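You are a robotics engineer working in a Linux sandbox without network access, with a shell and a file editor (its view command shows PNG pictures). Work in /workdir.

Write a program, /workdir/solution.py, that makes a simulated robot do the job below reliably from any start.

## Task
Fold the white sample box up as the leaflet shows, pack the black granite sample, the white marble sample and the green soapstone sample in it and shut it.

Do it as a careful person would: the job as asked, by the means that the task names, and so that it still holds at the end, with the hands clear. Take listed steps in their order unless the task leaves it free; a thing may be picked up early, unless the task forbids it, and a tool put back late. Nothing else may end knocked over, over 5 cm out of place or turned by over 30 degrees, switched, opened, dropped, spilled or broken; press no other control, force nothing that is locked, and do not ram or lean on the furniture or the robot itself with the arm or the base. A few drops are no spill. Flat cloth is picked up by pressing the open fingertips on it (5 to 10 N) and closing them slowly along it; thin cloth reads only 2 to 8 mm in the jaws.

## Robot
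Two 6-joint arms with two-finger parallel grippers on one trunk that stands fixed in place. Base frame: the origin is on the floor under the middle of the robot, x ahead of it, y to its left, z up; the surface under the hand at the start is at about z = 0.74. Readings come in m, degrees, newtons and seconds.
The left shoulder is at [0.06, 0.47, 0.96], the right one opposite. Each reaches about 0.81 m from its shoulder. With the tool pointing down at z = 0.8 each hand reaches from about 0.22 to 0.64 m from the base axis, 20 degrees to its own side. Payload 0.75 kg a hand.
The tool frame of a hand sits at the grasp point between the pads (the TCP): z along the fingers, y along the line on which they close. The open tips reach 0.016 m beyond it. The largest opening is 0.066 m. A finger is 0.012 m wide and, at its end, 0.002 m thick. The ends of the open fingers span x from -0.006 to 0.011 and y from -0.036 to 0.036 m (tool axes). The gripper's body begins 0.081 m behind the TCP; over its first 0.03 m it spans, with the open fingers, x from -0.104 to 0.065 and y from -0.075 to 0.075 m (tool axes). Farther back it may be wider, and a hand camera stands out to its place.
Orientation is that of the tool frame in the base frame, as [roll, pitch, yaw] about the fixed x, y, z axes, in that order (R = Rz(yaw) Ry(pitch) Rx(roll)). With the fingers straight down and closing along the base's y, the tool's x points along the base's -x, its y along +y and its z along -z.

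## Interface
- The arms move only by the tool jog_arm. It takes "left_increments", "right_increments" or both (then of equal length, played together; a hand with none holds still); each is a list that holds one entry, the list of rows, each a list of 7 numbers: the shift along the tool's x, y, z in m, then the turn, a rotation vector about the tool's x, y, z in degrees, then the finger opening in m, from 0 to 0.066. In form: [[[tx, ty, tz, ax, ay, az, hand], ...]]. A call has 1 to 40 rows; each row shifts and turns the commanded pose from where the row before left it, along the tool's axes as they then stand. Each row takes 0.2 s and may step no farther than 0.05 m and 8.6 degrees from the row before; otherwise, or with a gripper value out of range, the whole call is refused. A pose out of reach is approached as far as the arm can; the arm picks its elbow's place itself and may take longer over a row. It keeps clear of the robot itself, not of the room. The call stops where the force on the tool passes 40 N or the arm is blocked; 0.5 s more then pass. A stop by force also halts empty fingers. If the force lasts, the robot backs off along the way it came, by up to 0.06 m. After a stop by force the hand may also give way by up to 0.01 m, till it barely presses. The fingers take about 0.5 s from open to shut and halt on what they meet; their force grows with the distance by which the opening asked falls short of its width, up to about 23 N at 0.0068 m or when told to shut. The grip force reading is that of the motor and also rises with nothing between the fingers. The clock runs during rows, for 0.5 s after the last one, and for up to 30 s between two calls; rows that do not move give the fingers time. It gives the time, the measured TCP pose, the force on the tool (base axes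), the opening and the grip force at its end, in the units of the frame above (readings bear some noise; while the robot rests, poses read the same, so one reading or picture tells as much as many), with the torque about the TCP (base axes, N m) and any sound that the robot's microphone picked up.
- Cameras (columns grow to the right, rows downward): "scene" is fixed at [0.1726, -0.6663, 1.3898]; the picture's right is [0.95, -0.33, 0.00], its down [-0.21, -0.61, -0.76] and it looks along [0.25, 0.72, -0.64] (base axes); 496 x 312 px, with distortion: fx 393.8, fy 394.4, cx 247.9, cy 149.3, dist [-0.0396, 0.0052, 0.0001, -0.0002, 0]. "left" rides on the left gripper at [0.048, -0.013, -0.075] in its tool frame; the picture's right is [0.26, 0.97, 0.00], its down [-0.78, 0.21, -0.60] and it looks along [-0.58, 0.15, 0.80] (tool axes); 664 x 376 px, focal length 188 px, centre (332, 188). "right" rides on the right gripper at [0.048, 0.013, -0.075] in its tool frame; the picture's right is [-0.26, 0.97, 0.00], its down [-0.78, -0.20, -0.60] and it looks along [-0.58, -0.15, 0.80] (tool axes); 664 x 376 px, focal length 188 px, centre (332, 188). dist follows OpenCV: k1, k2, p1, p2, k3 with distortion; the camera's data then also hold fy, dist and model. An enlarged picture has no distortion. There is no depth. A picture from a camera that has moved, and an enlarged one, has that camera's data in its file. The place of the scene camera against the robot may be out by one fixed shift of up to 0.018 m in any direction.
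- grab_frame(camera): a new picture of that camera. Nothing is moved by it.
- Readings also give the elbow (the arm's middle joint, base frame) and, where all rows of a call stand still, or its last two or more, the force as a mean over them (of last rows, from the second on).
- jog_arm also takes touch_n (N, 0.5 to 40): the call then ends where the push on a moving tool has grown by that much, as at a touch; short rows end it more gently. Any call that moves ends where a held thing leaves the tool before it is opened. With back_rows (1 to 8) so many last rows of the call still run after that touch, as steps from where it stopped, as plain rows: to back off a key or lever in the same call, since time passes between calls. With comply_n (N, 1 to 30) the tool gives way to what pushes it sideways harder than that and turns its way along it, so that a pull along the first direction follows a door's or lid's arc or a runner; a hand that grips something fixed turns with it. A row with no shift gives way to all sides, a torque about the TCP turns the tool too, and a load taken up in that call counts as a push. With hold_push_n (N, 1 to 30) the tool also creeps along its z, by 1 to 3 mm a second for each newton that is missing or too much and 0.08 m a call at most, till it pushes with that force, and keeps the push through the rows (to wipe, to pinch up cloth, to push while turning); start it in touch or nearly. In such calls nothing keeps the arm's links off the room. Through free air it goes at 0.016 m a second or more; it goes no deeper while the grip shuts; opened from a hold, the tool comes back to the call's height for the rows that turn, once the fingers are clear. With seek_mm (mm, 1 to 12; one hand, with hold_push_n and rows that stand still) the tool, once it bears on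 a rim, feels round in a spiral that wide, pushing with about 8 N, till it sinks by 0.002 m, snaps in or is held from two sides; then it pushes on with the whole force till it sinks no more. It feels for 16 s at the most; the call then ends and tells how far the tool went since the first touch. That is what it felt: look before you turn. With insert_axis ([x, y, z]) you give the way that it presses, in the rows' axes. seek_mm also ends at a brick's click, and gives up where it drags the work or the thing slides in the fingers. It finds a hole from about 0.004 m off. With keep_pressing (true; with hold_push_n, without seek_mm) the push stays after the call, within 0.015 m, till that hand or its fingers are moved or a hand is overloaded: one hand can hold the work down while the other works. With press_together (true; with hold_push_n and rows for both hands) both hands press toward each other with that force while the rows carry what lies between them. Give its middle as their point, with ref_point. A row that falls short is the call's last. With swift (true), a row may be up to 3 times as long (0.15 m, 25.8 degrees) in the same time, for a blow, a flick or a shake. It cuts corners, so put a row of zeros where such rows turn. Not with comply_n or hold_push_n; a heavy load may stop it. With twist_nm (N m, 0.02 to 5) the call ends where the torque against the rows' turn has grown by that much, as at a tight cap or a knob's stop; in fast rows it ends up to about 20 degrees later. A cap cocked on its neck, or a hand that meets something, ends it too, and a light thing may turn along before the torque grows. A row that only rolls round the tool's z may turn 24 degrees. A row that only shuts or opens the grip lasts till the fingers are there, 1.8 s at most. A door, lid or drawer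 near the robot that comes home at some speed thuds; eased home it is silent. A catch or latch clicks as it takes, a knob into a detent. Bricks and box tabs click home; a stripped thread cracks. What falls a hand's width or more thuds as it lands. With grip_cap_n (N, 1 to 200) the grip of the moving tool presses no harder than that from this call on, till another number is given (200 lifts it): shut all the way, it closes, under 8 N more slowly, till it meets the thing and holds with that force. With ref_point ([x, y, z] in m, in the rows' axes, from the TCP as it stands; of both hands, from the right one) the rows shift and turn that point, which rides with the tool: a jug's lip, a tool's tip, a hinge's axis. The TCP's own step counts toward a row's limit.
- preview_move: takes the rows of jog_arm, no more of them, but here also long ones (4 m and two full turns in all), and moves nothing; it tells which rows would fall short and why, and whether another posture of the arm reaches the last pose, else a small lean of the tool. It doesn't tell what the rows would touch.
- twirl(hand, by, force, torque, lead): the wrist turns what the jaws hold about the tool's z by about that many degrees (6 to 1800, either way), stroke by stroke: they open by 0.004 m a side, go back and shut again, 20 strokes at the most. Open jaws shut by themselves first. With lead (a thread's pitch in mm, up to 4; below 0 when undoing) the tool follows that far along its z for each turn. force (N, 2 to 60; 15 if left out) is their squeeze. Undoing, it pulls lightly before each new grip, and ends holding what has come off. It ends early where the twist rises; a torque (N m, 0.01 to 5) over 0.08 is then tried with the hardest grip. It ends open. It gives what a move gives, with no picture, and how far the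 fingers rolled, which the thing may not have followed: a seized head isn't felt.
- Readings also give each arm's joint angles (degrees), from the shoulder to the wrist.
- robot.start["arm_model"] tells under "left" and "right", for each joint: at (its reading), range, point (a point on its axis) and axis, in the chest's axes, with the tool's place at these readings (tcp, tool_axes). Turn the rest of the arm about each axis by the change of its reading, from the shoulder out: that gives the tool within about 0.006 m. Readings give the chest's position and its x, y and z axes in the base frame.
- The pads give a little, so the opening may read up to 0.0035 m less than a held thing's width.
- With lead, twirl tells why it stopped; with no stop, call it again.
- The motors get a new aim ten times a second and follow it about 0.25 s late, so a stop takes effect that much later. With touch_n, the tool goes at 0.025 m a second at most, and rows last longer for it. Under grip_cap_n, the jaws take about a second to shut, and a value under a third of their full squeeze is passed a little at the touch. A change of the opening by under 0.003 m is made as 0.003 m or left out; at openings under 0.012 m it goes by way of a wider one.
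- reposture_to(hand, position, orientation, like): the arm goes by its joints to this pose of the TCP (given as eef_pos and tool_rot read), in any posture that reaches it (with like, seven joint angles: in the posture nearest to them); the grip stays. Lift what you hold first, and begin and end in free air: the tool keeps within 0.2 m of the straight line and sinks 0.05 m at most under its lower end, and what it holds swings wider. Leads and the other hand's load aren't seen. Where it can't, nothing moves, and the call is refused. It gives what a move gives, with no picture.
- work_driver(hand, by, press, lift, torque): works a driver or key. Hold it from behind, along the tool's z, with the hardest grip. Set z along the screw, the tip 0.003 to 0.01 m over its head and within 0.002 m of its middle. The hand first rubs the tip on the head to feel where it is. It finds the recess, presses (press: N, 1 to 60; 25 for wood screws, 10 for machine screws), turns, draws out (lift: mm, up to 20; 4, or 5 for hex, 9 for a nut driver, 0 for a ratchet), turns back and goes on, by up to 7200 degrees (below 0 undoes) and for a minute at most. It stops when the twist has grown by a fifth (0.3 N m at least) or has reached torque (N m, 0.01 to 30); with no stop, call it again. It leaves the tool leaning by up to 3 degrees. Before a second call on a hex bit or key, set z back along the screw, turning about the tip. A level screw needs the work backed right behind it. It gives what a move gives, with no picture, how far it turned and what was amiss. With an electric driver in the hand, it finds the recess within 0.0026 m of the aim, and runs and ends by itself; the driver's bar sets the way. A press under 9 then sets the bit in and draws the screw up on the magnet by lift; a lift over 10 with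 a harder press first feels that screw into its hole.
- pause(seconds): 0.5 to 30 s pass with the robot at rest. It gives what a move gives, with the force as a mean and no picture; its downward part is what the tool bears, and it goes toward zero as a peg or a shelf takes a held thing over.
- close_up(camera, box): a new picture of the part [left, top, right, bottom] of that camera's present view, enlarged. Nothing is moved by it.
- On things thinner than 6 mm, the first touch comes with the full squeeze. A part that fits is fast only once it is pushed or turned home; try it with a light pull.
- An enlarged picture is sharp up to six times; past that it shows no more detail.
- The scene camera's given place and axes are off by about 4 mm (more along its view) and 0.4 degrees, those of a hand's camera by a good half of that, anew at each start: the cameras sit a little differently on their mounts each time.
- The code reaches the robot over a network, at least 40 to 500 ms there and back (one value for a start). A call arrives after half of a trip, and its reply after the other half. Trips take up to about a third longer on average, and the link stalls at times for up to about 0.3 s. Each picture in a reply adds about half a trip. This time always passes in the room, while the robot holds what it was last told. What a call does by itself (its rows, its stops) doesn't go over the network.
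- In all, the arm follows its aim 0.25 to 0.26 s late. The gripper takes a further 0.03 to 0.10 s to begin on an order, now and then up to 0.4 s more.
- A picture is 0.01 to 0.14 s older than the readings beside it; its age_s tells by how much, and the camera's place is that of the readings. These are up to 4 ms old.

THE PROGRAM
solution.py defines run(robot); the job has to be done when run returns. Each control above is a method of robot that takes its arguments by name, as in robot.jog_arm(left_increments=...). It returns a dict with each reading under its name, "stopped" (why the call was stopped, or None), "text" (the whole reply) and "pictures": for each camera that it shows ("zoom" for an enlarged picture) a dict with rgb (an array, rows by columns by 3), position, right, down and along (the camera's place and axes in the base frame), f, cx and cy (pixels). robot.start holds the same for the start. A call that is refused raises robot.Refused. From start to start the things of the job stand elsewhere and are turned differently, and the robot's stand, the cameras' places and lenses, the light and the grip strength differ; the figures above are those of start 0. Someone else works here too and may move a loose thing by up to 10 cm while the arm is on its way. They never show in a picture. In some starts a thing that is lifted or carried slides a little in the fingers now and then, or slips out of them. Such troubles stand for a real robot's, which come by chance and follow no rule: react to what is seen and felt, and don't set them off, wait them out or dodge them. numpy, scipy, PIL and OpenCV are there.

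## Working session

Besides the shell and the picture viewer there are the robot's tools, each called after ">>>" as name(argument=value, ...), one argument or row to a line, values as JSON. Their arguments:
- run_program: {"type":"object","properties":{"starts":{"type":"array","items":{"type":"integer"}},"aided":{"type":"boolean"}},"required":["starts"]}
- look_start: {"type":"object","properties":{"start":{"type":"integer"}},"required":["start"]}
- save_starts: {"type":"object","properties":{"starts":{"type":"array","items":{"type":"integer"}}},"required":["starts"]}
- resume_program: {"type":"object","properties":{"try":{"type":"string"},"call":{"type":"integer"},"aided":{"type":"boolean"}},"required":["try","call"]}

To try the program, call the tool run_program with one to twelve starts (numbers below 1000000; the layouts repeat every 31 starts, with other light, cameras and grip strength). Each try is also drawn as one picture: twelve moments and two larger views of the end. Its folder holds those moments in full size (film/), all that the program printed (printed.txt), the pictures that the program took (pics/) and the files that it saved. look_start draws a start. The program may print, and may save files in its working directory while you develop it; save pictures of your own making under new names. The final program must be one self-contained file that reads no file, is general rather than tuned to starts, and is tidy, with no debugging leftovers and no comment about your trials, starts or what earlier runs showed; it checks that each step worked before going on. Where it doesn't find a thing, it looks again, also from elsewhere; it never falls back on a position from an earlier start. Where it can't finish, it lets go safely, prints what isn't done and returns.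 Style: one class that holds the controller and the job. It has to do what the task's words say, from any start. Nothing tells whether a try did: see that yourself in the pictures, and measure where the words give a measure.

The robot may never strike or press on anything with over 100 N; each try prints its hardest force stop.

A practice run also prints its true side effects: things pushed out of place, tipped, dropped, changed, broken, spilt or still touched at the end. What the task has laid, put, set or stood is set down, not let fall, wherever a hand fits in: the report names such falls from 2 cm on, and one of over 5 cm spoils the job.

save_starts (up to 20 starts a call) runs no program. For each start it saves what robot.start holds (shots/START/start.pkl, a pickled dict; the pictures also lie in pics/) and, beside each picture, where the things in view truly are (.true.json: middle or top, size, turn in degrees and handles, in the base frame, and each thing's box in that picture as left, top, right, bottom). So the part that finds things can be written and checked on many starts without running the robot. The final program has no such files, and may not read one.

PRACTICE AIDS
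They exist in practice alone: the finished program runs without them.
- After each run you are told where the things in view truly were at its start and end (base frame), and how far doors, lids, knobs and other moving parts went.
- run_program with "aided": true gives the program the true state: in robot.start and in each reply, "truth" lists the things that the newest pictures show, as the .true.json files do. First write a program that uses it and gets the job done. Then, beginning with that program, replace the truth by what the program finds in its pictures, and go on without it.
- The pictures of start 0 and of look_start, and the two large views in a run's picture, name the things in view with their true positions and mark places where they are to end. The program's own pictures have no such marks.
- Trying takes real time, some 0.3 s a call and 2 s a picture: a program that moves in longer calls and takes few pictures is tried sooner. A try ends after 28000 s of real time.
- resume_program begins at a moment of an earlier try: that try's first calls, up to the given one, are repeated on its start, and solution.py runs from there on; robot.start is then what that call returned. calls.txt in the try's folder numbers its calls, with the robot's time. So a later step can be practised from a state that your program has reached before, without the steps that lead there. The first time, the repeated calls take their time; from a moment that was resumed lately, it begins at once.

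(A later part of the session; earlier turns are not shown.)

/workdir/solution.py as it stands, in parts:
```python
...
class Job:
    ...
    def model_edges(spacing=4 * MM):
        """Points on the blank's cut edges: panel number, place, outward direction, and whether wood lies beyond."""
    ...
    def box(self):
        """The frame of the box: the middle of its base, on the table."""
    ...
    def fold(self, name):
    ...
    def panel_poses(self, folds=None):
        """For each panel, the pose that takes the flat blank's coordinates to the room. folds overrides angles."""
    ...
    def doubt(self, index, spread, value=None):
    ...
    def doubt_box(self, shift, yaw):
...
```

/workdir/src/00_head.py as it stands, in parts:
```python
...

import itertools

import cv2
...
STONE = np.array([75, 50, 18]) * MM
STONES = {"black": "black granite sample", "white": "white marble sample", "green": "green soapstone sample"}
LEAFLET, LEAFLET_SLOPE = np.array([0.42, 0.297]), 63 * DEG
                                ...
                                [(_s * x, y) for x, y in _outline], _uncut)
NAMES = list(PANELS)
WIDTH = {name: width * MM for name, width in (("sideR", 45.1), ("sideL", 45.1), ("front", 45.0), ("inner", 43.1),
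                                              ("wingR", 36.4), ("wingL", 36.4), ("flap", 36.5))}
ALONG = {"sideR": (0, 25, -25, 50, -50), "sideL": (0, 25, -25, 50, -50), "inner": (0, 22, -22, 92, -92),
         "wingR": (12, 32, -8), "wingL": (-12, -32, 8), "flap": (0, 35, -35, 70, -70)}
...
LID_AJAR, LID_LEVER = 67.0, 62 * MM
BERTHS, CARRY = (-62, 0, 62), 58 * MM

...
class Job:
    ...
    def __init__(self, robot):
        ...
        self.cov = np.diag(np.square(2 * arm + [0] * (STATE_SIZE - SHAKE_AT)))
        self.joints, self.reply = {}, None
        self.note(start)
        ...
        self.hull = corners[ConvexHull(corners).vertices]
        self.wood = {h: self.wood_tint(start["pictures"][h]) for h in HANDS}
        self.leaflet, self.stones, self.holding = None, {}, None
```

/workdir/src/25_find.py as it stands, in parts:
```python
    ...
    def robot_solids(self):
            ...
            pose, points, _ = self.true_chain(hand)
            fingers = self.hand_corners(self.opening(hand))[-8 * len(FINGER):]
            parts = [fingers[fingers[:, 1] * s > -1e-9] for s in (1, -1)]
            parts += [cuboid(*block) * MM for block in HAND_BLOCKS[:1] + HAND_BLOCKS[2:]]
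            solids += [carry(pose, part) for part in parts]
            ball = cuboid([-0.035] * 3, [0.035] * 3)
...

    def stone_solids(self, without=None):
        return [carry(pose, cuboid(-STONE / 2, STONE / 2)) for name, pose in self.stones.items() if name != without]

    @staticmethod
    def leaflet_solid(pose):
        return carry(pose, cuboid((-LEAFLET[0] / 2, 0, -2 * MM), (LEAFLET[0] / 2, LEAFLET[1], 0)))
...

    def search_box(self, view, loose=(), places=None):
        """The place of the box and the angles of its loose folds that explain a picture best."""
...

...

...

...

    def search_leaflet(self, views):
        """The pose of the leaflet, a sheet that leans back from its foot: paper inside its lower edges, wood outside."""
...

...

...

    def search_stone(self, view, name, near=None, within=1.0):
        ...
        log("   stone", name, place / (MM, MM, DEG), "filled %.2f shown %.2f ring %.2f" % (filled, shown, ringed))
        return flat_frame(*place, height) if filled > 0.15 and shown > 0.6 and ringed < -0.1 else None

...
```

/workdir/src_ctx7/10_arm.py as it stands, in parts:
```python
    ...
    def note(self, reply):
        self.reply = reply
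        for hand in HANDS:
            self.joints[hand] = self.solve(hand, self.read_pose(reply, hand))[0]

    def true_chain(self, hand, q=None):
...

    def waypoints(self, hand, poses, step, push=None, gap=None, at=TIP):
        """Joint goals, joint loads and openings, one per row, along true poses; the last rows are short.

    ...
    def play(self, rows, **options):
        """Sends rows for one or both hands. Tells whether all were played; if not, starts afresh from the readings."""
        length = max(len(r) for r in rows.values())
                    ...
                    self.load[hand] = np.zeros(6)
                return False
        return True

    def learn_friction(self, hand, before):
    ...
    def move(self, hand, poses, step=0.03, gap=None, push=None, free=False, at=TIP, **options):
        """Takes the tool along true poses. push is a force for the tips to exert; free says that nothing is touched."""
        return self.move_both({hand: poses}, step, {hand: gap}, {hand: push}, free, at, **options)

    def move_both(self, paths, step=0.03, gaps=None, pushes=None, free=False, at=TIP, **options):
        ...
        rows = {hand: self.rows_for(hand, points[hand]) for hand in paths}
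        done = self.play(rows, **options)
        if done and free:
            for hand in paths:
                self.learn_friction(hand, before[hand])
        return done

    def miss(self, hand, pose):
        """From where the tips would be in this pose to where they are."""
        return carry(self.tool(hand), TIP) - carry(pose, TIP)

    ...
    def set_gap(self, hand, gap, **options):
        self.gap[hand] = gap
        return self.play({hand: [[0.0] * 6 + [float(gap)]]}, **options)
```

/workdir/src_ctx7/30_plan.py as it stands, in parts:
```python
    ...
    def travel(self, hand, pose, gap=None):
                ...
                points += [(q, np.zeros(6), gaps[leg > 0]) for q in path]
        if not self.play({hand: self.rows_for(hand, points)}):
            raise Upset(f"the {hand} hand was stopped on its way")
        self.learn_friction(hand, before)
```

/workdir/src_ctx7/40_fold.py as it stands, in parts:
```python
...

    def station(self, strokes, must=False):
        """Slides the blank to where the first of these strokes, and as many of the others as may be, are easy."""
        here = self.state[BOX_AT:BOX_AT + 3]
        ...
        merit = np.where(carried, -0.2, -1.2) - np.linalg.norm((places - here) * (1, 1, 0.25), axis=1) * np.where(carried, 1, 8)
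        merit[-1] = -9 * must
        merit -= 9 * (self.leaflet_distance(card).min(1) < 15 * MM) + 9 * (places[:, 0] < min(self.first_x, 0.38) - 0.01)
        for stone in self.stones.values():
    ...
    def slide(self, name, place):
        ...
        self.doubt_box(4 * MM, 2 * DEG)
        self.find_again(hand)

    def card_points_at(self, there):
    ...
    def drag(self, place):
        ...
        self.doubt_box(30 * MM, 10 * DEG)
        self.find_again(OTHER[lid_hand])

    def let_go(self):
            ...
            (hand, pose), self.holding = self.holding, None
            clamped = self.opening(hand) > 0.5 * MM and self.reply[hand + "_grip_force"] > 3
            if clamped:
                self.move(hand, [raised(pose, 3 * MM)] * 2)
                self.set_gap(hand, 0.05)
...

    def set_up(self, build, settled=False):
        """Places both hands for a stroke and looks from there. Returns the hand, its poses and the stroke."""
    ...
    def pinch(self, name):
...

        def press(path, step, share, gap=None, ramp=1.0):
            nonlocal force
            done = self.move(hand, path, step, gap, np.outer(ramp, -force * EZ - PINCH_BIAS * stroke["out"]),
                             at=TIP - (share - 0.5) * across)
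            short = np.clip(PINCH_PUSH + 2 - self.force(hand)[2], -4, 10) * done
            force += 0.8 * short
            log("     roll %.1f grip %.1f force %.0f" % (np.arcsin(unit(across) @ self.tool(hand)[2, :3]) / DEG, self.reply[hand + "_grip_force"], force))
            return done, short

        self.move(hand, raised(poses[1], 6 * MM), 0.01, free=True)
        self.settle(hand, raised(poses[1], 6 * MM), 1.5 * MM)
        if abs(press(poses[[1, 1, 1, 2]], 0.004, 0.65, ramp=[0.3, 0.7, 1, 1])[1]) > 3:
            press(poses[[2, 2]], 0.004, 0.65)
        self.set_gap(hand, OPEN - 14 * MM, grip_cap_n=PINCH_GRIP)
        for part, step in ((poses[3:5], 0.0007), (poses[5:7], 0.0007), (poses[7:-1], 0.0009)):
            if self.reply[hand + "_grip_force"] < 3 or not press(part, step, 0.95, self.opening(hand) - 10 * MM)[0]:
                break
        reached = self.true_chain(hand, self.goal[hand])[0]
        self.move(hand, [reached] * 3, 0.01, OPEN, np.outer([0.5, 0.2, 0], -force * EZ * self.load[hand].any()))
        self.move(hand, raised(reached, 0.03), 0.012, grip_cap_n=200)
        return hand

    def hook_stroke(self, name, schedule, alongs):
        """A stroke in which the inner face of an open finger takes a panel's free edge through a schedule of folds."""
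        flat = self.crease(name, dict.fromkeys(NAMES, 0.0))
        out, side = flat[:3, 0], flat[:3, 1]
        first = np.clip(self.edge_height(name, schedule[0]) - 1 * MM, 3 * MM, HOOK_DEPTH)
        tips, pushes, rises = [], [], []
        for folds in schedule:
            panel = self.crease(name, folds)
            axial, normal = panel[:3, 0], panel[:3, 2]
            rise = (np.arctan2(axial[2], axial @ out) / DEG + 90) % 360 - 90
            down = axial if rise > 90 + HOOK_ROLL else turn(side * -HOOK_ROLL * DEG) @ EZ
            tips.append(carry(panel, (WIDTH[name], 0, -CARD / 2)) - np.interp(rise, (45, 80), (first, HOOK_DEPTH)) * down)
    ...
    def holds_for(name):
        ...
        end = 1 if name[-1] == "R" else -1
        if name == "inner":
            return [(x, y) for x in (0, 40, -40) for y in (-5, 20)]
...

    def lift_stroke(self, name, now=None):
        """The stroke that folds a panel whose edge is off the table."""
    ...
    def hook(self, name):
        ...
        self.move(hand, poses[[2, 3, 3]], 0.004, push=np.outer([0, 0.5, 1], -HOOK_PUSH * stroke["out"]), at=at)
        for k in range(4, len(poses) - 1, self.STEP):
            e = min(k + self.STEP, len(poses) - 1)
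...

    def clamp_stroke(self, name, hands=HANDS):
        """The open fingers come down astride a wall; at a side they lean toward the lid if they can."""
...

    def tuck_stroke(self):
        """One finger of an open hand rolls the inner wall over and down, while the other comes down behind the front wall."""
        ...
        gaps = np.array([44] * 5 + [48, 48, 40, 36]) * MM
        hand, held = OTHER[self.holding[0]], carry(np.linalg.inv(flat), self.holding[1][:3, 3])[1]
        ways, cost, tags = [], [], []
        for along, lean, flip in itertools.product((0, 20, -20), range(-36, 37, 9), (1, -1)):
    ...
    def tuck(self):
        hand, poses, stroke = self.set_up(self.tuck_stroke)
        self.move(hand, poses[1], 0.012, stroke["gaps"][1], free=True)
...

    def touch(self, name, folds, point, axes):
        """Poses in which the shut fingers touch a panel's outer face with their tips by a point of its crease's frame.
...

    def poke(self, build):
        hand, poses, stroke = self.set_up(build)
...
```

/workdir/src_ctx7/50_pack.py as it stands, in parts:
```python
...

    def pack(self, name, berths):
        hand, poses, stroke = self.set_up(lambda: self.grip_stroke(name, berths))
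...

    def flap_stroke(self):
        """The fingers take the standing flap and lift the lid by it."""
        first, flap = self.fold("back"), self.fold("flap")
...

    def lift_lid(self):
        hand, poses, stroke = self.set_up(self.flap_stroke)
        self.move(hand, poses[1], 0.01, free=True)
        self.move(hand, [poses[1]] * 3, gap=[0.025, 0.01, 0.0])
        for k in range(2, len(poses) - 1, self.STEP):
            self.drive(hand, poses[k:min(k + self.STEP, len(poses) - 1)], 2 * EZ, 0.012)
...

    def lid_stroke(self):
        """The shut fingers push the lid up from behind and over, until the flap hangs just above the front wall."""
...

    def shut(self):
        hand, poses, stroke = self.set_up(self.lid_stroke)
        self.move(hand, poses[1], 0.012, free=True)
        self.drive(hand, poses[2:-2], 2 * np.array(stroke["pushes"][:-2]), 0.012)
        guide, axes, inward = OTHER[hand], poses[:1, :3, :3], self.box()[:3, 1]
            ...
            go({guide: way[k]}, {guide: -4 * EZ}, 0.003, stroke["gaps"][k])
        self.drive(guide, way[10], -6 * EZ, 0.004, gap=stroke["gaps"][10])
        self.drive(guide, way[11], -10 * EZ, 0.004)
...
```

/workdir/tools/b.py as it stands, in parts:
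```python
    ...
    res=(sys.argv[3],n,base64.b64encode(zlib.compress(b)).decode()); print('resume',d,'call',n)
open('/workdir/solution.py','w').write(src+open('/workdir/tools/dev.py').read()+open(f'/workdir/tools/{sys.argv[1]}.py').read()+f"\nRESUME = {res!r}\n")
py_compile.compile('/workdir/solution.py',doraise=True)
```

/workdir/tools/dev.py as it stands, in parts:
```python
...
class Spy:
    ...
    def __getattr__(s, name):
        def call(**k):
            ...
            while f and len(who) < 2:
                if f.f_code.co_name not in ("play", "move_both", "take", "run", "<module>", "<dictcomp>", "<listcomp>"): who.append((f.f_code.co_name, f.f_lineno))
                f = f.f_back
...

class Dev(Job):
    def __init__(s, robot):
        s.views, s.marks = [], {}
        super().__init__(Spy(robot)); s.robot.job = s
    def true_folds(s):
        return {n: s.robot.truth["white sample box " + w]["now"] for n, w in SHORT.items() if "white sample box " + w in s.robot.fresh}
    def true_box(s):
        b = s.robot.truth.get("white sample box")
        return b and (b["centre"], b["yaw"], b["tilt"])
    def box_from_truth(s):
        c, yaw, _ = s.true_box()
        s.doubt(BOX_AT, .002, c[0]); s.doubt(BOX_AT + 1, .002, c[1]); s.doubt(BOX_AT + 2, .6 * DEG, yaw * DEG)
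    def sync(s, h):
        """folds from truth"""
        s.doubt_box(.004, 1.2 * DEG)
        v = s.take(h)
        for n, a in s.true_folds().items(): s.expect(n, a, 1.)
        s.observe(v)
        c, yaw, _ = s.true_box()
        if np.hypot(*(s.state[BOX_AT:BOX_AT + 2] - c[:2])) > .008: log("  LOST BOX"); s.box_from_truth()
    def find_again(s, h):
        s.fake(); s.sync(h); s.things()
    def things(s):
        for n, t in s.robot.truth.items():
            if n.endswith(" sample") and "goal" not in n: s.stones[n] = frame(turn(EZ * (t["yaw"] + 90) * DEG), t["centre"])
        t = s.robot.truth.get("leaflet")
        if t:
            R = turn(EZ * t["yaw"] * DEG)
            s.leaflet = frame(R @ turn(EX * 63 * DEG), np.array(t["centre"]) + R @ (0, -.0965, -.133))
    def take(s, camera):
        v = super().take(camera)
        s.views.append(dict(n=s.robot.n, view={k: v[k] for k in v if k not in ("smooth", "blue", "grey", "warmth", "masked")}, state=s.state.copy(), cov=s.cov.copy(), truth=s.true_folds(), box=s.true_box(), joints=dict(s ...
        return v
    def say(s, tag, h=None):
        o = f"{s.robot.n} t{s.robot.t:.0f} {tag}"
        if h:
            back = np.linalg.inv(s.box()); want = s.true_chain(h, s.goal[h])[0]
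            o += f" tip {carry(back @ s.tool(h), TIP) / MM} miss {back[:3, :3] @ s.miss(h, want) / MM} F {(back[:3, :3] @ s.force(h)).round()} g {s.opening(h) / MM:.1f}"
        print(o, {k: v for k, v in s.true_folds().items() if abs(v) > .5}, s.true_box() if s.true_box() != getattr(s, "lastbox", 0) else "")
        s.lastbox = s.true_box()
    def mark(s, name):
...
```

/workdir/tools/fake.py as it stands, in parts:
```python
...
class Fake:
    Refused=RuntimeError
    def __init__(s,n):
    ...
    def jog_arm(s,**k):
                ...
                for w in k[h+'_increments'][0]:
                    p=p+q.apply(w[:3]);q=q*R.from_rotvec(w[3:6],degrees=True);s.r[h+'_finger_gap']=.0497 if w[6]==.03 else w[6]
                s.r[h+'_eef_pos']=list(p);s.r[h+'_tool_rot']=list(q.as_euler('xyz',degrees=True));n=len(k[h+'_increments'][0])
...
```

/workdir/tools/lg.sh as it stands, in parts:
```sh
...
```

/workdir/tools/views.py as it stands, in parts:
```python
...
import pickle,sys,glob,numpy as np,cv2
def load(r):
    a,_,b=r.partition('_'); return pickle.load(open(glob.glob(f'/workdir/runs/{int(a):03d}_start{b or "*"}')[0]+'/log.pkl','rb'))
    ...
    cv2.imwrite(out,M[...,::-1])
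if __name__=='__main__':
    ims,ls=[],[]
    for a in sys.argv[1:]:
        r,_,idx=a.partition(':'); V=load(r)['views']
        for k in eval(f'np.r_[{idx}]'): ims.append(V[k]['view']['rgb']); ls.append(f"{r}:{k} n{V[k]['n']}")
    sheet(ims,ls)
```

View /tmp/m.png

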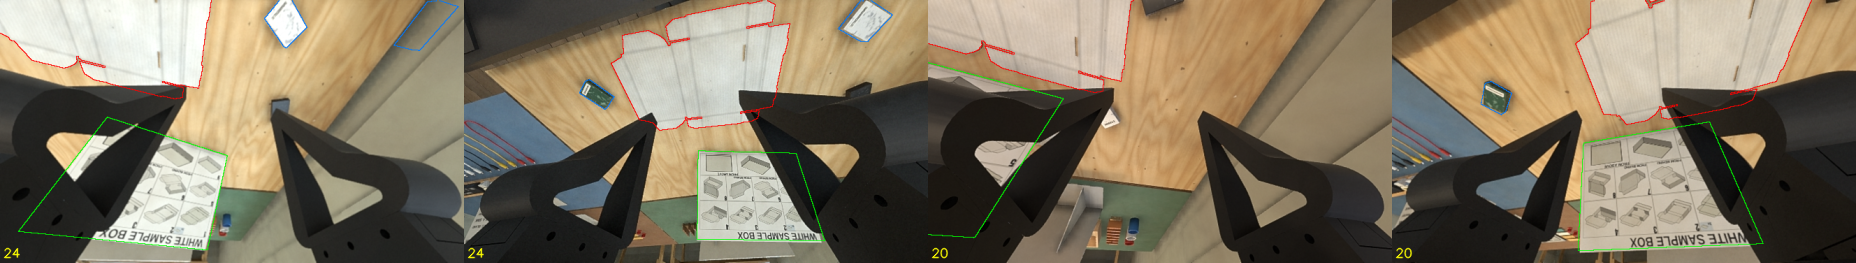

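```bash
cd /workdir && grep -h "heard" runs/039*/log.txt runs/04[57]*/log.txt | cut -c1-260 | head -5; for r in 36_0 36_15 36_26 36_3 39; do grep -h -A0 "^== " runs/0${r%_*}_start$([ "$r" = 39 ] && echo 0 || echo ${r#*_})/log.txt | tr '\n' ' ' | sed 's/\(\.[0-9]\)[0-9]*/\1/g'; echo; done; tools/lg.sh 36_15 135 200 | cut -c1-150 | head -60
```

```text
218 t485 pressed:1588 move L tip 3,-70,49 miss 3,-3,1 F 9,-7,14 g0.0 front=90.6 top=81.5 inner=97.5 front earL=90.8 !! heard: click, click
== sideL 0.0 -- == sideL 12.0 -- == sideL 46.1 -- == sideR 0.0 -- == sideR 8.2 -- == sideR 35.0 -- == inner 0.2 -- == inner 8.6 -- == inner 74.5 
== sideL 0.0 -- == sideL 11.5 -- == sideL 46.1 -- == sideR -0.1 -- == sideR 11.5 -- == sideR 35.8 -- == inner 0.5 -- == inner 7.9 -- == inner 73.3 
== sideL 0.0 -- == sideL 7.8 -- == sideL 39.2 -- == sideR 0.2 -- == sideR 0.0 -- == sideR 0.5 -- == sideR 4.3 
== sideR 0.2 -- == sideR 7.9 -- == sideR 35.3 -- == sideL 0.0 
== wingL 0.6 -- == wingL 11.3 -- == wingL 36.3 == wingR -0.1 -- == wingR 11.3 -- == wingR 34.5 == flap -1.7 -- == flap 8.9 -- == flap 30.9 
135 L tip -80,-97,22 miss -1,2,1 F -2,1,-6 g0.0 front earL=55.7 
136 L tip -73,-64,27 miss 0,0,1 F 5,-10,3 g0.0 sideL=81.1 front earL=102.9 
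137 L tip -91,-36,26 miss -0,0,0 F 7,-9,2 g0.0 front earL=154.6 
138 L tip -79,-42,63 miss 1,1,-1 F -3,2,-6 g0.0 front earL=79.1 
 choose right [-7.9 -1.4 -5.9 3.9] room -10.3 False False
145drag L tip 7,-62,2 miss 5,-2,-1 F -1,10,8 g0.0 R tip 87,134,3 miss -5,5,0 F -11,2,9 g0.0 box 374,47,184 
146drag L tip 1,-60,41 miss -1,-1,-2 F -1,2,-5 g0.0 R tip 93,130,40 miss 1,1,-3 F -1,1,-6 g0.0 box 374,48,184 
151drag L tip -4,-25,3 miss 10,4,-0 F 16,-10,19 g0.0 R tip 28,182,3 miss -3,6,0 F -9,-1,7 g0.0 box 375,47,183 
152drag L tip -16,-30,40 miss -1,-1,-3 F 1,-0,-6 g0.0 R tip 32,179,41 miss 1,3,-2 F 0,-0,-6 g0.0 box 376,48,183 
157drag L tip -2,-25,3 miss 8,4,-0 F 13,-6,19 g0.0 R tip 27,181,3 miss -5,5,0 F -10,-2,7 g0.0 box 376,48,182 
 choose right [-2.1 -4. -8.9 5.6] room 11.5 [ 35. -30. 3.] [-2.1 0.1 -9.8]
165 R tip -163,82,3 miss 1,1,-8 F -16,-11,-7 g0.0 back earL=-32.1 
166 R tip -131,112,8 miss 1,-1,-4 F -12,-8,-4 g0.0 back earL=11.3 
167 R tip -84,95,17 miss 0,0,-4 F -10,-8,-6 g0.0 back earL=57.5 
168 R tip -81,68,26 miss -1,3,0 F 10,11,3 g0.0 sideL=76.5 back earL=96.9 
169 R tip -97,43,26 miss -2,3,1 F 11,11,3 g0.0 sideL=70.6 back earL=149.7 
170 R tip -84,50,59 miss -1,3,-5 F -5,-5,-5 g0.0 back earL=77.1 
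 choose right [ 4. -2.2 -8.9 9.5] room 8.0 [-35. -30. 3.] [-1.7 5.9 -7.9]
174 L tip -35,-29,6 miss -0,1,3 F 7,-7,27 g0.0 box 377,47,182 
179 R tip 140,112,12 miss -3,-3,0 F -6,-8,-5 g0.0 back earR=1.5 
180 R tip 89,101,21 miss 1,-1,2 F 9,8,2 g0.0 sideR=88.0 back earR=56.6 
181 R tip 79,67,25 miss 1,1,1 F 9,10,2 g0.0 back earR=103.7 
182 R tip 92,41,25 miss -1,-0,1 F 8,11,2 g0.0 sideR=74.3 back earR=149.8 
183 R tip 81,51,57 miss -0,3,-4 F -0,-0,-5 g0.0 back earR=77.7 
== inner 0.5439175118155948
 choose left (0, 0, -1, 0) room 15.7 False False
186 L tip -34,-30,30 miss -1,1,2 F -5,5,-7 g0.0 box 378,46,182 
 roll -2.4 grip 0.5 force 23
193set_gap L tip 1,-138,1 miss 1,0,-0 F 3,-8,26 g60.5 box 378,48,182 
194 L tip 1,-137,6 miss 1,-2,0 F 6,-11,26 g59.8 top=5.5 inner=5.0 
 roll 5.4 grip 13.3 force 22
195 L tip 2,-136,11 miss 2,-2,-0 F 8,-13,26 g59.2 top=11.7 inner=11.5 
 roll 15.0 grip 13.2 force 20
196 L tip 1,-131,18 miss 1,-2,-1 F 10,-18,28 g54.2 top=15.2 inner=30.7 box 379,46,182 
 roll 32.9 grip 10.8 force 17
197 L tip 1,-133,21 miss 1,-4,3 F 1,-2,-1 g60.2 top=1.0 inner=9.3 box 379,44,182 !! stopped in row 1 (left hand): F at 40 N
== inner 7.931446895255823
 choose left (0, 0, -1, 0) room 8.3 [ 0. 20. 3.] [-0.2 -5.9 -8.1]
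```

```bash
cd /workdir && python3 - <<'E'
def edit(p,*pairs):
    s=open(p).read()
    for a,b in pairs:
        if isinstance(a,tuple):
            i=s.index(a[0]); j=s.index(a[1],i) if a[1] else len(s); s=s[:i]+b+s[j:]
        else:
            assert a in s,(p,a); s=s.replace(a,b)
    open(p,'w').write(s)
open('tools/ed.py','w').write('''def edit(p,*pairs):
    p='/workdir/'+p; s=open(p).read()
    for a,b in pairs:
        if isinstance(a,tuple):
            i=s.index(a[0]); j=s.index(a[1],i) if a[1] else len(s); s=s[:i]+b+s[j:]
        else:
            assert a in s,(p,a); s=s.replace(a,b)
    open(p,'w').write(s)
''')
edit('src/00_head.py',
 ("import itertools\n","import collections\nimport contextlib\nimport itertools\n"),
 ("BERTHS, CARRY = (-62, 0, 62), 58 * MM","BERTHS, CARRY = (-62, 0, 62), 70 * MM\nMOST_TRIES = 5"),
 ("self.joints, self.reply = {}, None","self.joints, self.reply, self.clicks = {}, None, 0"),
 ("        self.leaflet, self.stones, self.holding = None, {}, None\n","""        self.blind = {h: self.finger_mask(self.prepare(h, start["pictures"][h])) for h in HANDS}
        self.leaflet, self.stones, self.holding, self.touched, self.first_x = None, {}, None, (), None
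"""),
 ("NAMES = list(PANELS)\n",'''NAMES = list(PANELS)
SIDES, WINGS = ("sideL", "sideR"), ("wingL", "wingR")
FRONT_EARS, BACK_EARS = ("front earR", "front earL"), ("back earL", "back earR")
'''))
edit('src/10_arm.py',
 ("        self.reply = reply\n","        self.reply = reply\n        self.clicks += reply.get(\"text\", \"\").partition(\"heard:\")[2].partition(\"\\n\")[0].count(\"click\")\n"),
 ('"""Sends rows for one or both hands. Tells whether all were played; if not, starts afresh from the readings."""','"""Sends rows for one or both hands. If they are cut short, the commands start afresh from the readings."""'),
 ("                return False\n        return True\n","                raise Upset(\"a move was stopped\")\n"),
 ("        return self.move_both({hand: poses}","        self.move_both({hand: poses}"),
 ("""        done = self.play(rows, **options)
        if done and free:
            for hand in paths:
                self.learn_friction(hand, before[hand])
        return done
""","""        self.play(rows, **options)
        for hand in paths if free else ():
            self.learn_friction(hand, before[hand])

    def sweep_through(self, hand, poses, pushes, step, gaps=None, at=TIP):
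        \"\"\"Takes the tool along a stroke, and lets the soft arm catch up every few poses.\"\"\"
        for k in range(0, len(poses), 3):
            self.move(hand, poses[k:k + 3], step, None if gaps is None else gaps[k:k + 3], pushes[k:k + 3], at=at)
"""),
 ("        return self.play({hand: [[0.0]","        self.play({hand: [[0.0]"),
 ("    def waypoints(",'''    def grips(self, hand):
        return self.opening(hand) > 0.5 * MM and self.reply[hand + "_grip_force"] > 3

    def waypoints('''))
edit('src/25_find.py',
 ('''            fingers = self.hand_corners(self.opening(hand))[-8 * len(FINGER):]
            parts = [fingers[fingers[:, 1] * s > -1e-9] for s in (1, -1)]
            parts += [cuboid(*block) * MM for block in HAND_BLOCKS[:1] + HAND_BLOCKS[2:]]
''','''            parts = self.finger_solids(self.opening(hand))
            parts += [cuboid(*block) * MM for block in HAND_BLOCKS[:1] + HAND_BLOCKS[2:]]
'''),
 ("    def stone_solids(",'''    def finger_solids(self, gap):
        corners = self.hand_corners(gap)[-8 * len(FINGER):]
        return [corners[corners[:, 1] * s > -1e-9] for s in (1, -1)]

    def finger_mask(self, view):
        """The pixels of a hand's camera that its own open fingers hide."""
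        mask = self.cover(view, self.finger_solids(OPEN), camera=self.mount(view["hand"]))
        mask[-50:] = True
        return mask

    def stone_solids('''),
 (("    def search_box(","    def search_leaflet"),'''    def search_box(self, view, outcomes=({},), places=None):
        """The place of the box and the angles of its loose folds that explain a picture best.

        outcomes give the loose folds with the angles that they may be expected at; places are where the box may be.
        """
        evidence, camera = self.card_evidence(view)
        known = self.state[BOX_AT:BOX_AT + 3]
        spread = np.maximum(np.sqrt(np.diag(self.cov)[BOX_AT:BOX_AT + 3]), (4 * MM, 4 * MM, 1.5 * DEG))

        def score(place, folds):
            change = np.r_[(place - known) / spread, [(folds[name] - expected[name]) / 10 for name in folds]]
            return self.support(evidence, self.draw_box(view, camera, place, folds)) - 25 * np.log1p(change ** 2).sum()

        def settle_place(start, size=0.004, halvings=2):
            return climb(lambda place: score(place, folds), start, size * np.array([1, 1, 5]), halvings)

        found = []
        for expected in outcomes:
            place, folds = known, dict(expected)
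            if places is not None:
                likely = sorted(places, key=lambda start: -score(start, folds))[:8]
                place = max((settle_place(start, 0.024, 3) for start in likely), key=lambda fit: fit[1])[0]
            for step, reach in ((3, 240), (1.5, 9)):
                for k, name in enumerate(expected):
                    low, high = FOLD_RANGE[name[:4]]
                    angles = np.arange(max(low, folds[name] - reach), min(high, folds[name] + reach), step)
                    folds[name] = max([folds[name], *angles], key=lambda angle: score(place, {**folds, name: angle}))
                    place = settle_place(place)[0] if k == 0 else place
            found.append((*settle_place(place), folds))
        place, _, folds = max(found, key=lambda fit: fit[1])
        return place, folds

'''),
 ("filled > 0.15 and shown > 0.6 and ringed < -0.1 else None","filled > 0.15 and shown > 0.6 and ringed < -0.3 * -colour.min() ** 0 else None"))
edit('src/25_find.py',("        return flat_frame(*place, height) if filled > 0.15 and shown > 0.6 and ringed < -0.3 * -colour.min() ** 0 else None",
"""        faint = name == "white" and self.on_card(spot)
        return flat_frame(*place, height) if filled > 0.15 and shown > 0.6 and ringed < (-0.1 if faint else -0.3) else None"""))
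edit('src/30_plan.py',("""        if not self.play({hand: self.rows_for(hand, points)}):
            raise Upset(f"the {hand} hand was stopped on its way")
        self.learn_friction(hand, before)""","""        self.play({hand: self.rows_for(hand, points)})
        self.learn_friction(hand, before)
"""))
edit('src/40_fold.py',
 ("    def station(self, strokes, must=False):\n        \"\"\"Slides the blank to where the first of these strokes, and as many of the others as may be, are easy.\"\"\"",
  '''    def supposing(self, folds, build, *arguments):
        """A stroke as it would be with some folds at other angles."""
        state = self.state.copy()
        self.state[[FOLD_AT + NAMES.index(name) for name in folds]] = np.array(list(folds.values())) * DEG
        stroke, self.state = build(*arguments), state
        return dict(stroke, folds=[{**folds, **own} for own in stroke["folds"]])

    def station(self, strokes, refused=()):
        """Slides the blank to where the first of these strokes, and as many of the others as may be, are easy.

        refused are places that have proved to be too cramped.
        """'''),
 ("        merit[-1] = -9 * must\n","""        merit[-1] = 0
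        for place in refused:
            merit -= 9 * (np.abs(places - place) < (0.025, 0.04, 8 * DEG)).all(1)
"""),
 ("        self.find_again(hand)\n","        self.survey(hand, moved=True)\n"),
 ("        self.find_again(OTHER[lid_hand])\n","        self.survey(OTHER[lid_hand], moved=True)\n"),
 ("""            clamped = self.opening(hand) > 0.5 * MM and self.reply[hand + "_grip_force"] > 3
            if clamped:
""","""            if self.grips(hand):
"""),
 (("    def set_up(","    @staticmethod\n    def straddle"),'''    def set_up(self, build, settled=False, stone=None):
        """Places both hands for a stroke and looks from there. Returns the hand, its poses and the stroke.

        settled forbids to move the box for it; stone is one that the look has to show where it is thought to be.
        """
        refused = []
        for _ in range(7):
            stroke = build()
            hand, k, hold, room = self.choose(stroke)
            log("  choose", hand, stroke["tags"][k], "room %.1f" % (room / MM), hold is not None and carry(np.linalg.inv(self.box()) @ hold, TIP) / MM, hold is not None and self.box()[:3, :3].T @ hold[:3, 2] * 10)
            least = -(2 + len(refused) + 3 * (settled or "held" in stroke)) * MM
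            if room < least:
                if settled or "held" in stroke:
                    break
                refused.append(self.state[BOX_AT:BOX_AT + 3].copy())
                self.station([stroke], refused)
                continue
            holder, first, gap = OTHER[hand], stroke["ways"][k, 0], stroke["gaps"][0]
            if hold is None and "held" not in stroke:
                self.let_go()
                self.make_way(hand, stroke["ways"][k], gap)
            elif hold is not None and not (self.holding and np.allclose(hold, self.holding[1])):
                self.let_go()
                self.make_way(holder, raised(hold, 15 * MM), 0.0)
                self.travel(holder, raised(hold, 15 * MM), 0.0)
                self.move(holder, [raised(hold, 2 * MM), hold], 0.005, push=[0 * EZ, -HOLD_DOWN * EZ])
                self.holding = holder, hold
            self.travel(hand, first, gap)
            self.doubt_box(2 * MM, 0.6 * DEG)
            view = self.take(hand)
            if not self.confirm(view) and "held" not in stroke:
                self.let_go()
                self.survey(hand, moved=True)
            elif stone and not self.spot_stone(view, stone, 0.03):
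                self.find_stone(stone)
            else:
                stroke = build()
                if self.rate(hand, dict(stroke, ways=stroke["ways"][k:k + 1]))[0] > least - 3 * MM:
                    self.touched = [name for name in stroke["touched"] if name in PANELS]
                    return hand, stroke["ways"][k], stroke
        raise Trouble("the hands have no room to work on the box")

'''),
 (("        def press(path, step","    def hook_stroke"),'''        def press(path, step, share, gap=None, ramp=1.0):
            nonlocal force
            self.move(hand, path, step, gap, np.outer(ramp, -force * EZ - PINCH_BIAS * stroke["out"]),
                      at=TIP - (share - 0.5) * across)
            short = np.clip(PINCH_PUSH + 2 - self.force(hand)[2], -4, 10)
            force = min(force + 0.8 * short, 36)
            log("     roll %.1f grip %.1f force %.0f" % (np.arcsin(unit(across) @ self.tool(hand)[2, :3]) / DEG, self.reply[hand + "_grip_force"], force))
            return short

        self.move(hand, raised(poses[1], 6 * MM), 0.01, free=True)
        self.settle(hand, raised(poses[1], 6 * MM), 1.5 * MM)
        held = False
        with contextlib.suppress(Upset):
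            if abs(press(poses[[1, 1, 1, 2]], 0.004, 0.65, ramp=[0.3, 0.7, 1, 1])) > 3:
                press(poses[[2, 2]], 0.004, 0.65)
            self.set_gap(hand, OPEN - 14 * MM, grip_cap_n=PINCH_GRIP)
            for part, step in ((poses[3:5], 0.0007), (poses[5:7], 0.0007), (poses[7:-1], 0.0009)):
                if self.grips(hand):
                    press(part, step, 0.95, self.opening(hand) - 10 * MM)
            held = self.grips(hand)
        reached = self.true_chain(hand, self.goal[hand])[0]
        with contextlib.suppress(Upset):
            self.move(hand, [reached] * 3, 0.01, OPEN, np.outer([0.5, 0.2, 0], -force * EZ * self.load[hand].any()))
        self.move(hand, raised(reached, 0.03), 0.012, OPEN, grip_cap_n=200)
        bent = dict(top=3, inner=7) if name == "inner" else {name: 14}
        if held and self.holding and self.load[OTHER[hand]].any():
            for panel, angle in bent.items():
                self.expect(panel, angle, 4)
        else:
            self.let_go()
            self.survey(hand, bent)

'''),
 (("    def lift_stroke(","        if name == \"inner\":"),'''    def lift_stroke(self, name):
        """The stroke that folds a panel whose edge is off the table."""
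        now = {panel: self.fold(panel) for panel in (name, "front", "top")}
'''),
 (("        for k in range(4, len(poses) - 1, self.STEP):","    def clamp_stroke"),'''        self.sweep_through(hand, poses[4:-1], stroke["pushes"][1:], 0.005, stroke["gaps"][4:-1], at)
        self.move(hand, poses[-1], 0.012)
        if name in SIDES:
            self.survey(hand, {name: 85, "front ear" + name[-1]: -40, "back ear" + name[-1]: -40})
        else:
            self.survey(hand, dict(front=55, top=20, inner=20) if name == "inner" else {name: 57 if name == "flap" else 93})

'''),
 ("    def tuck_stroke(self):","    def tuck_stroke(self, hand):"),
 ("""        hand, held = OTHER[self.holding[0]], carry(np.linalg.inv(flat), self.holding[1][:3, 3])[1]
""","""        held = carry(np.linalg.inv(flat), self.holding[1][:3, 3])[1] if self.holding else 0
"""),
 (("        hand, poses, stroke = self.set_up(self.tuck_stroke)","    def touch("),'''        """Rolls the inner wall over the front ears and squeezes it against the front wall."""
        holder = self.lid_hand()
        near, far = sorted(SIDES, key=lambda name: self.crease(name)[0, 3])
        self.station([self.tuck_stroke(OTHER[holder]), self.clamp_stroke(near, [holder]), self.clamp_stroke(far)])
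        self.clamp(far)
        self.let_go()
        self.expect(far, 85, 3)
        self.clamp(near, [holder])
        self.expect(near, 90, 2)
        hand, poses, stroke = self.set_up(lambda: self.tuck_stroke(OTHER[holder]))
        self.move(hand, poses[1], 0.012, stroke["gaps"][1], free=True)
        self.sweep_through(hand, poses[2:], stroke["pushes"], 0.007, stroke["gaps"][2:])
        squeeze = poses[-1].copy()
        squeeze[:3, 3] += self.box()[:3, 1] * (-67 * MM - carry(np.linalg.inv(self.box()) @ squeeze, TIP)[1])
        for share, gap in zip(np.linspace(0.25, 1, 4), (0.028, 0.02, 0.012, 0.004)):
            self.move(hand, [between(poses[-1], squeeze, share)] * 2, 0.003, gap, -3 * EZ)
        self.set_gap(hand, 0.0)
        self.move(hand, [squeeze] * 2, 0.002, push=-12 * EZ)
        down = self.opening(hand) < 14 * MM
        away = self.shifted(squeeze, 0, 20, 3)
        self.move(hand, [between(squeeze, away, share) for share in (0.1, 0.5, 1)], 0.01, gap=[0.02, 0.045, OPEN])
        self.move(hand, raised(away, 0.09), 0.015)
        for name in FRONT_EARS:
            self.expect(name, 90, 3)
        self.let_go()
        tucked = [dict(front=89, top=80, inner=99, **{near: 88, far: 88})] * bool(down)
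        self.survey(hand, *tucked, dict(front=75, top=50, inner=50, **{near: 86, far: 86}))

    def lid_hand(self):
        """The hand on the side toward which the lid lies."""
        return "left" if self.box()[1, 1] > 0 else "right"

    def press_stroke(self, x):
        """The shut fingers come down on the crest of the front wall."""
        low = self.poses_at(self.spot(x, -67, 48), self.attitudes(36, 12))
        cost = 8 * MM * (1 + low[:, 2, 2]) + 3 * MM * np.abs(low[:, :3, 1] @ self.box()[:3, 1])
        return dict(ways=np.stack([raised(low, 0.03), low], 1), cost=cost, gaps=[0.0] * 2, folds=[{}] * 2,
                    touched=("front", "top", "inner"), tags=low[:, :3, 2] @ self.box()[:3, :3] * 10)

    def press_tabs(self, x):
        """Presses on the front wall, harder and harder, until both its tabs have clicked into their slots."""
        hand, poses, _ = self.set_up(lambda: self.press_stroke(x))
        for force in (8, 16, 24, 30):
            if self.clicks < 2:
                self.move(hand, [poses[1]] * 2, 0.005, push=-force * EZ)
        self.move(hand, poses[::-1], 0.01)
        self.survey(hand, dict(front=90, top=89, inner=89))

'''),
 (("    def poke(self, build):",None),'''    def poke(self, name):
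        """Folds an ear in, well past the angle at which it is to rest."""
        hand, poses, stroke = self.set_up(lambda: self.ear_stroke(name))
        self.move(hand, poses[1], 0.012, free=True)
        self.sweep_through(hand, poses[2:-2], stroke["pushes"], 0.008)
        self.move(hand, poses[-2:], 0.012)
        side = "side" + name[-1]
        self.survey(hand, {side: self.fold(side), name: 92 if name in BACK_EARS else 78})
'''))
edit('src/50_pack.py',
 (("    def pack(self, name, berths):","    def flap_stroke"),'''    def pack(self, name):
        """Carries a stone into a free berth of the box and sets it down there."""
        if name not in self.stones:
            self.find_stone(name)
        back = np.linalg.inv(self.box())
        taken = [carry(back, self.stones[other][:3, 3])[0] / MM for other in self.stones if other != name and self.packed_in(other)]
        berths = [berth for berth in BERTHS if all(abs(berth - x) > 50 for x in taken)]
        if not berths:
            raise Trouble(f"there is no room in the box for the {STONES[name]}")
        hand, poses, _ = self.set_up(lambda: self.grip_stroke(name, berths), stone=name)
        self.move(hand, poses[:2], 0.012, free=True)
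        self.settle(hand, poses[1], 2 * MM)
        self.move(hand, [poses[1]] * 3, gap=[0.058, 0.05, 0.03])
        self.set_gap(hand, 0.03)
        grip, berth = np.linalg.inv(poses[1]) @ self.stones[name], np.linalg.inv(self.box()) @ poses[4]

        def carry_along(path, step, push=STONE_WEIGHT * EZ):
            try:
                if self.holds_stone(hand):
                    self.move(hand, path, step, push=push)
            finally:
                self.stones[name] = self.tool(hand) @ grip
            if not self.holds_stone(hand):
                raise Upset(f"the {STONES[name]} is not in the hand")

        carry_along(poses[2], 0.012)
        q = self.readings_for(hand, poses[2:4])[0]
        way = [self.true_chain(hand, q[0] + share * (q[1] - q[0]))[0] for share in np.linspace(0, 1, 7)[1:]]
        carry_along([frame(turn(EZ * np.arctan2(*(pose[:3, :3] @ poses[2, :3, :3].T)[[1, 0], 0])) @ poses[2, :3, :3],
                           (*pose[:2, 3], poses[3, 2, 3])) for pose in way], 0.025)
        self.doubt_box(1 * MM, 0.3 * DEG)
        if not self.confirm(self.take(hand)):
            self.survey(OTHER[hand], moved=True)
            self.park(OTHER[hand])
        down = self.box() @ berth
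        carry_along([raised(down, CARRY), raised(down, 22 * MM)], 0.01)
        aside = self.miss(hand, raised(down, 22 * MM)) * (1, 1, 0)
        down = frame(origin=-0.7 * aside) @ down
        carry_along([raised(down, 8 * MM), down, raised(down, -1 * MM)], 0.004, np.outer([STONE_WEIGHT, STONE_WEIGHT, -4], EZ))
        self.set_gap(hand, 0.054)
        self.stones[name] = self.box() @ berth @ grip
        self.move(hand, raised(down, 0.07), 0.012)
        self.set_gap(hand, OPEN)
        if not self.spot_stone(self.take(hand), name, 0.02) and name != "white":
            self.find_stone(name)

    def holds_stone(self, hand):
        return self.grips(hand) and abs(self.opening(hand) - STONE[1]) < 6 * MM

    # ---------------------------------------------------------------- the lid

'''),
 (("        for k in range(2, len(poses) - 1, self.STEP):","    def lid_stroke"),'''        self.sweep_through(hand, poses[2:-1], [2 * EZ] * (len(poses) - 3), 0.012)
        self.set_gap(hand, 0.04)
        self.move(hand, poses[-1], 0.015)
        self.survey(hand, dict(back=18, lid=2, flap=self.fold("flap")))

'''),
 ("    def lift_lid(self):\n","    def lift_lid(self):\n        \"\"\"Bends the back wall up by the lid, so that a finger fits under the lid from then on.\"\"\"\n"),
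 ("    def shut(self):\n","    def shut(self):\n        \"\"\"One hand pushes the lid over and then backs the box, while the other guides the flap in and presses it home.\"\"\"\n"),
 ("        self.drive(hand, poses[2:-2], 2 * np.array(stroke[\"pushes\"][:-2]), 0.012)","        self.move(hand, poses[2:-2], 0.012, push=2 * np.array(stroke[\"pushes\"][:-2]))"),
 (("        self.drive(guide, way[10]",None),'''        self.move(guide, way[10], 0.004, stroke["gaps"][10], -6 * EZ)
        for force in (5, 9, 13, 18):
            self.move(guide, [way[11]] * 2, 0.004, push=-force * EZ)
            if self.miss(guide, way[11])[2] < 0:
                break
        self.move(hand, [self.shifted(stop, 0, 20, 0), self.shifted(stop, 0, 40, 60)], 0.012)
        self.move(guide, [way[11], raised(way[11], 0.02)], 0.004)
        self.move(guide, raised(way[11], 0.1), 0.012)
        flap = self.fold("flap")
        self.survey(guide, dict(back=88, lid=93, flap=86), dict(back=52, lid=52, flap=flap), dict(back=25, lid=10, flap=flap))
'''))
edit('src/00_head.py',("STONES = {","STONE_WEIGHT = 1.8\nSTONES = {"))
E
cat > src/35_look.py <<'E'

    # ---------------------------------------------------------------- looking

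    def viewpoint(self, hand, targets, weights, obstacles, unlike):
        """A pose in which a hand's camera sees most of some points, past its own fingers and the other arm."""
        weights, steps = weights / weights.sum(), np.arange(-0.12, 0.121, 0.06)
        floor = max(TABLE, obstacles[:, 2].max(initial=0) - 0.06)
        eyes = np.array(list(itertools.product(steps, steps, (0.19, 0.24, 0.3)))) + np.r_[(weights @ targets)[:2], floor]
        sights, blockers = targets - eyes[:, None], self.others(hand) - eyes[:, None]
        distance, along = np.linalg.norm(sights, axis=-1), unit(sights) @ blockers.transpose(0, 2, 1)
        blocked = (along > 0) & (along < distance[..., None]) & (np.sum(blockers ** 2, -1)[:, None] - along ** 2 < 0.02 ** 2)
        worth = weights * ~blocked.any(2) * np.minimum(1, np.sqrt(0.22 / distance))
        axes, mount, blind = self.attitudes(45, 15), self.mount(hand), self.blind[hand]
        poses = self.poses_at(eyes[:, None], axes, mount[:3, 3])
        q, slack = self.readings_for(hand, poses)
        at_eye, at_axes = np.nonzero(slack > 6 * DEG)
        local = sights[at_eye].astype("f4") @ (axes @ mount[:3, :3]).astype("f4")[at_axes]
        pixels = local[..., :2] / np.maximum(local[..., 2:], 5 * MM) * 0.53 * blind.shape[0] + np.array(blind.shape[::-1]) / 2
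        clear = sample((~blind).view("u1"), pixels, cv2.BORDER_CONSTANT)
        poses, q = poses[at_eye, at_axes], q[at_eye, at_axes]
        merit = np.sum(worth[at_eye] * clear, 1) - 0.02 * np.abs(q - self.goal[hand]).sum(1) - 0.1 * (1 + poses[:, 2, 2])
        for pose in unlike:
            merit -= 0.3 * (np.linalg.norm(poses[:, :3, 3] - pose[:3, 3], axis=1) < 0.1)
            merit -= 0.3 * (poses[:, :3, 0] @ pose[:3, 0] > 0.6)
        for part in np.array_split(np.argsort(-merit), 1 + len(merit) // 400):
            free = self.room(hand, poses[part], OPEN, (), np.vstack([obstacles, self.others(hand)])) > 8 * MM
            if free.any():
                return poses[part[free.argmax()]]
        raise Trouble(f"the {hand} hand has no room to look from")

    def look_over(self, hand, targets, weights, obstacles, seen_from):
        """Takes a picture of some points from a place other than those in seen_from, and adds the place to these."""
        other = OTHER[hand]
        busy = self.holding is not None and self.holding[0] == other or self.holds_stone(other)
        if not busy and np.linalg.norm(self.tool(other)[:2, 3] - np.average(targets, 0, weights)[:2]) < 0.2:
            self.park(other)
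        seen_from.append(self.viewpoint(hand, targets, weights, obstacles, seen_from))
        self.travel(hand, seen_from[-1], OPEN)
        return self.take(hand)

    def confirm(self, view, guess=None, widest=28, least=0):
        """Corrects the estimate by a picture, provided that the picture shows the box as it is thought to be."""
        state, cov = self.state.copy(), self.cov.copy()
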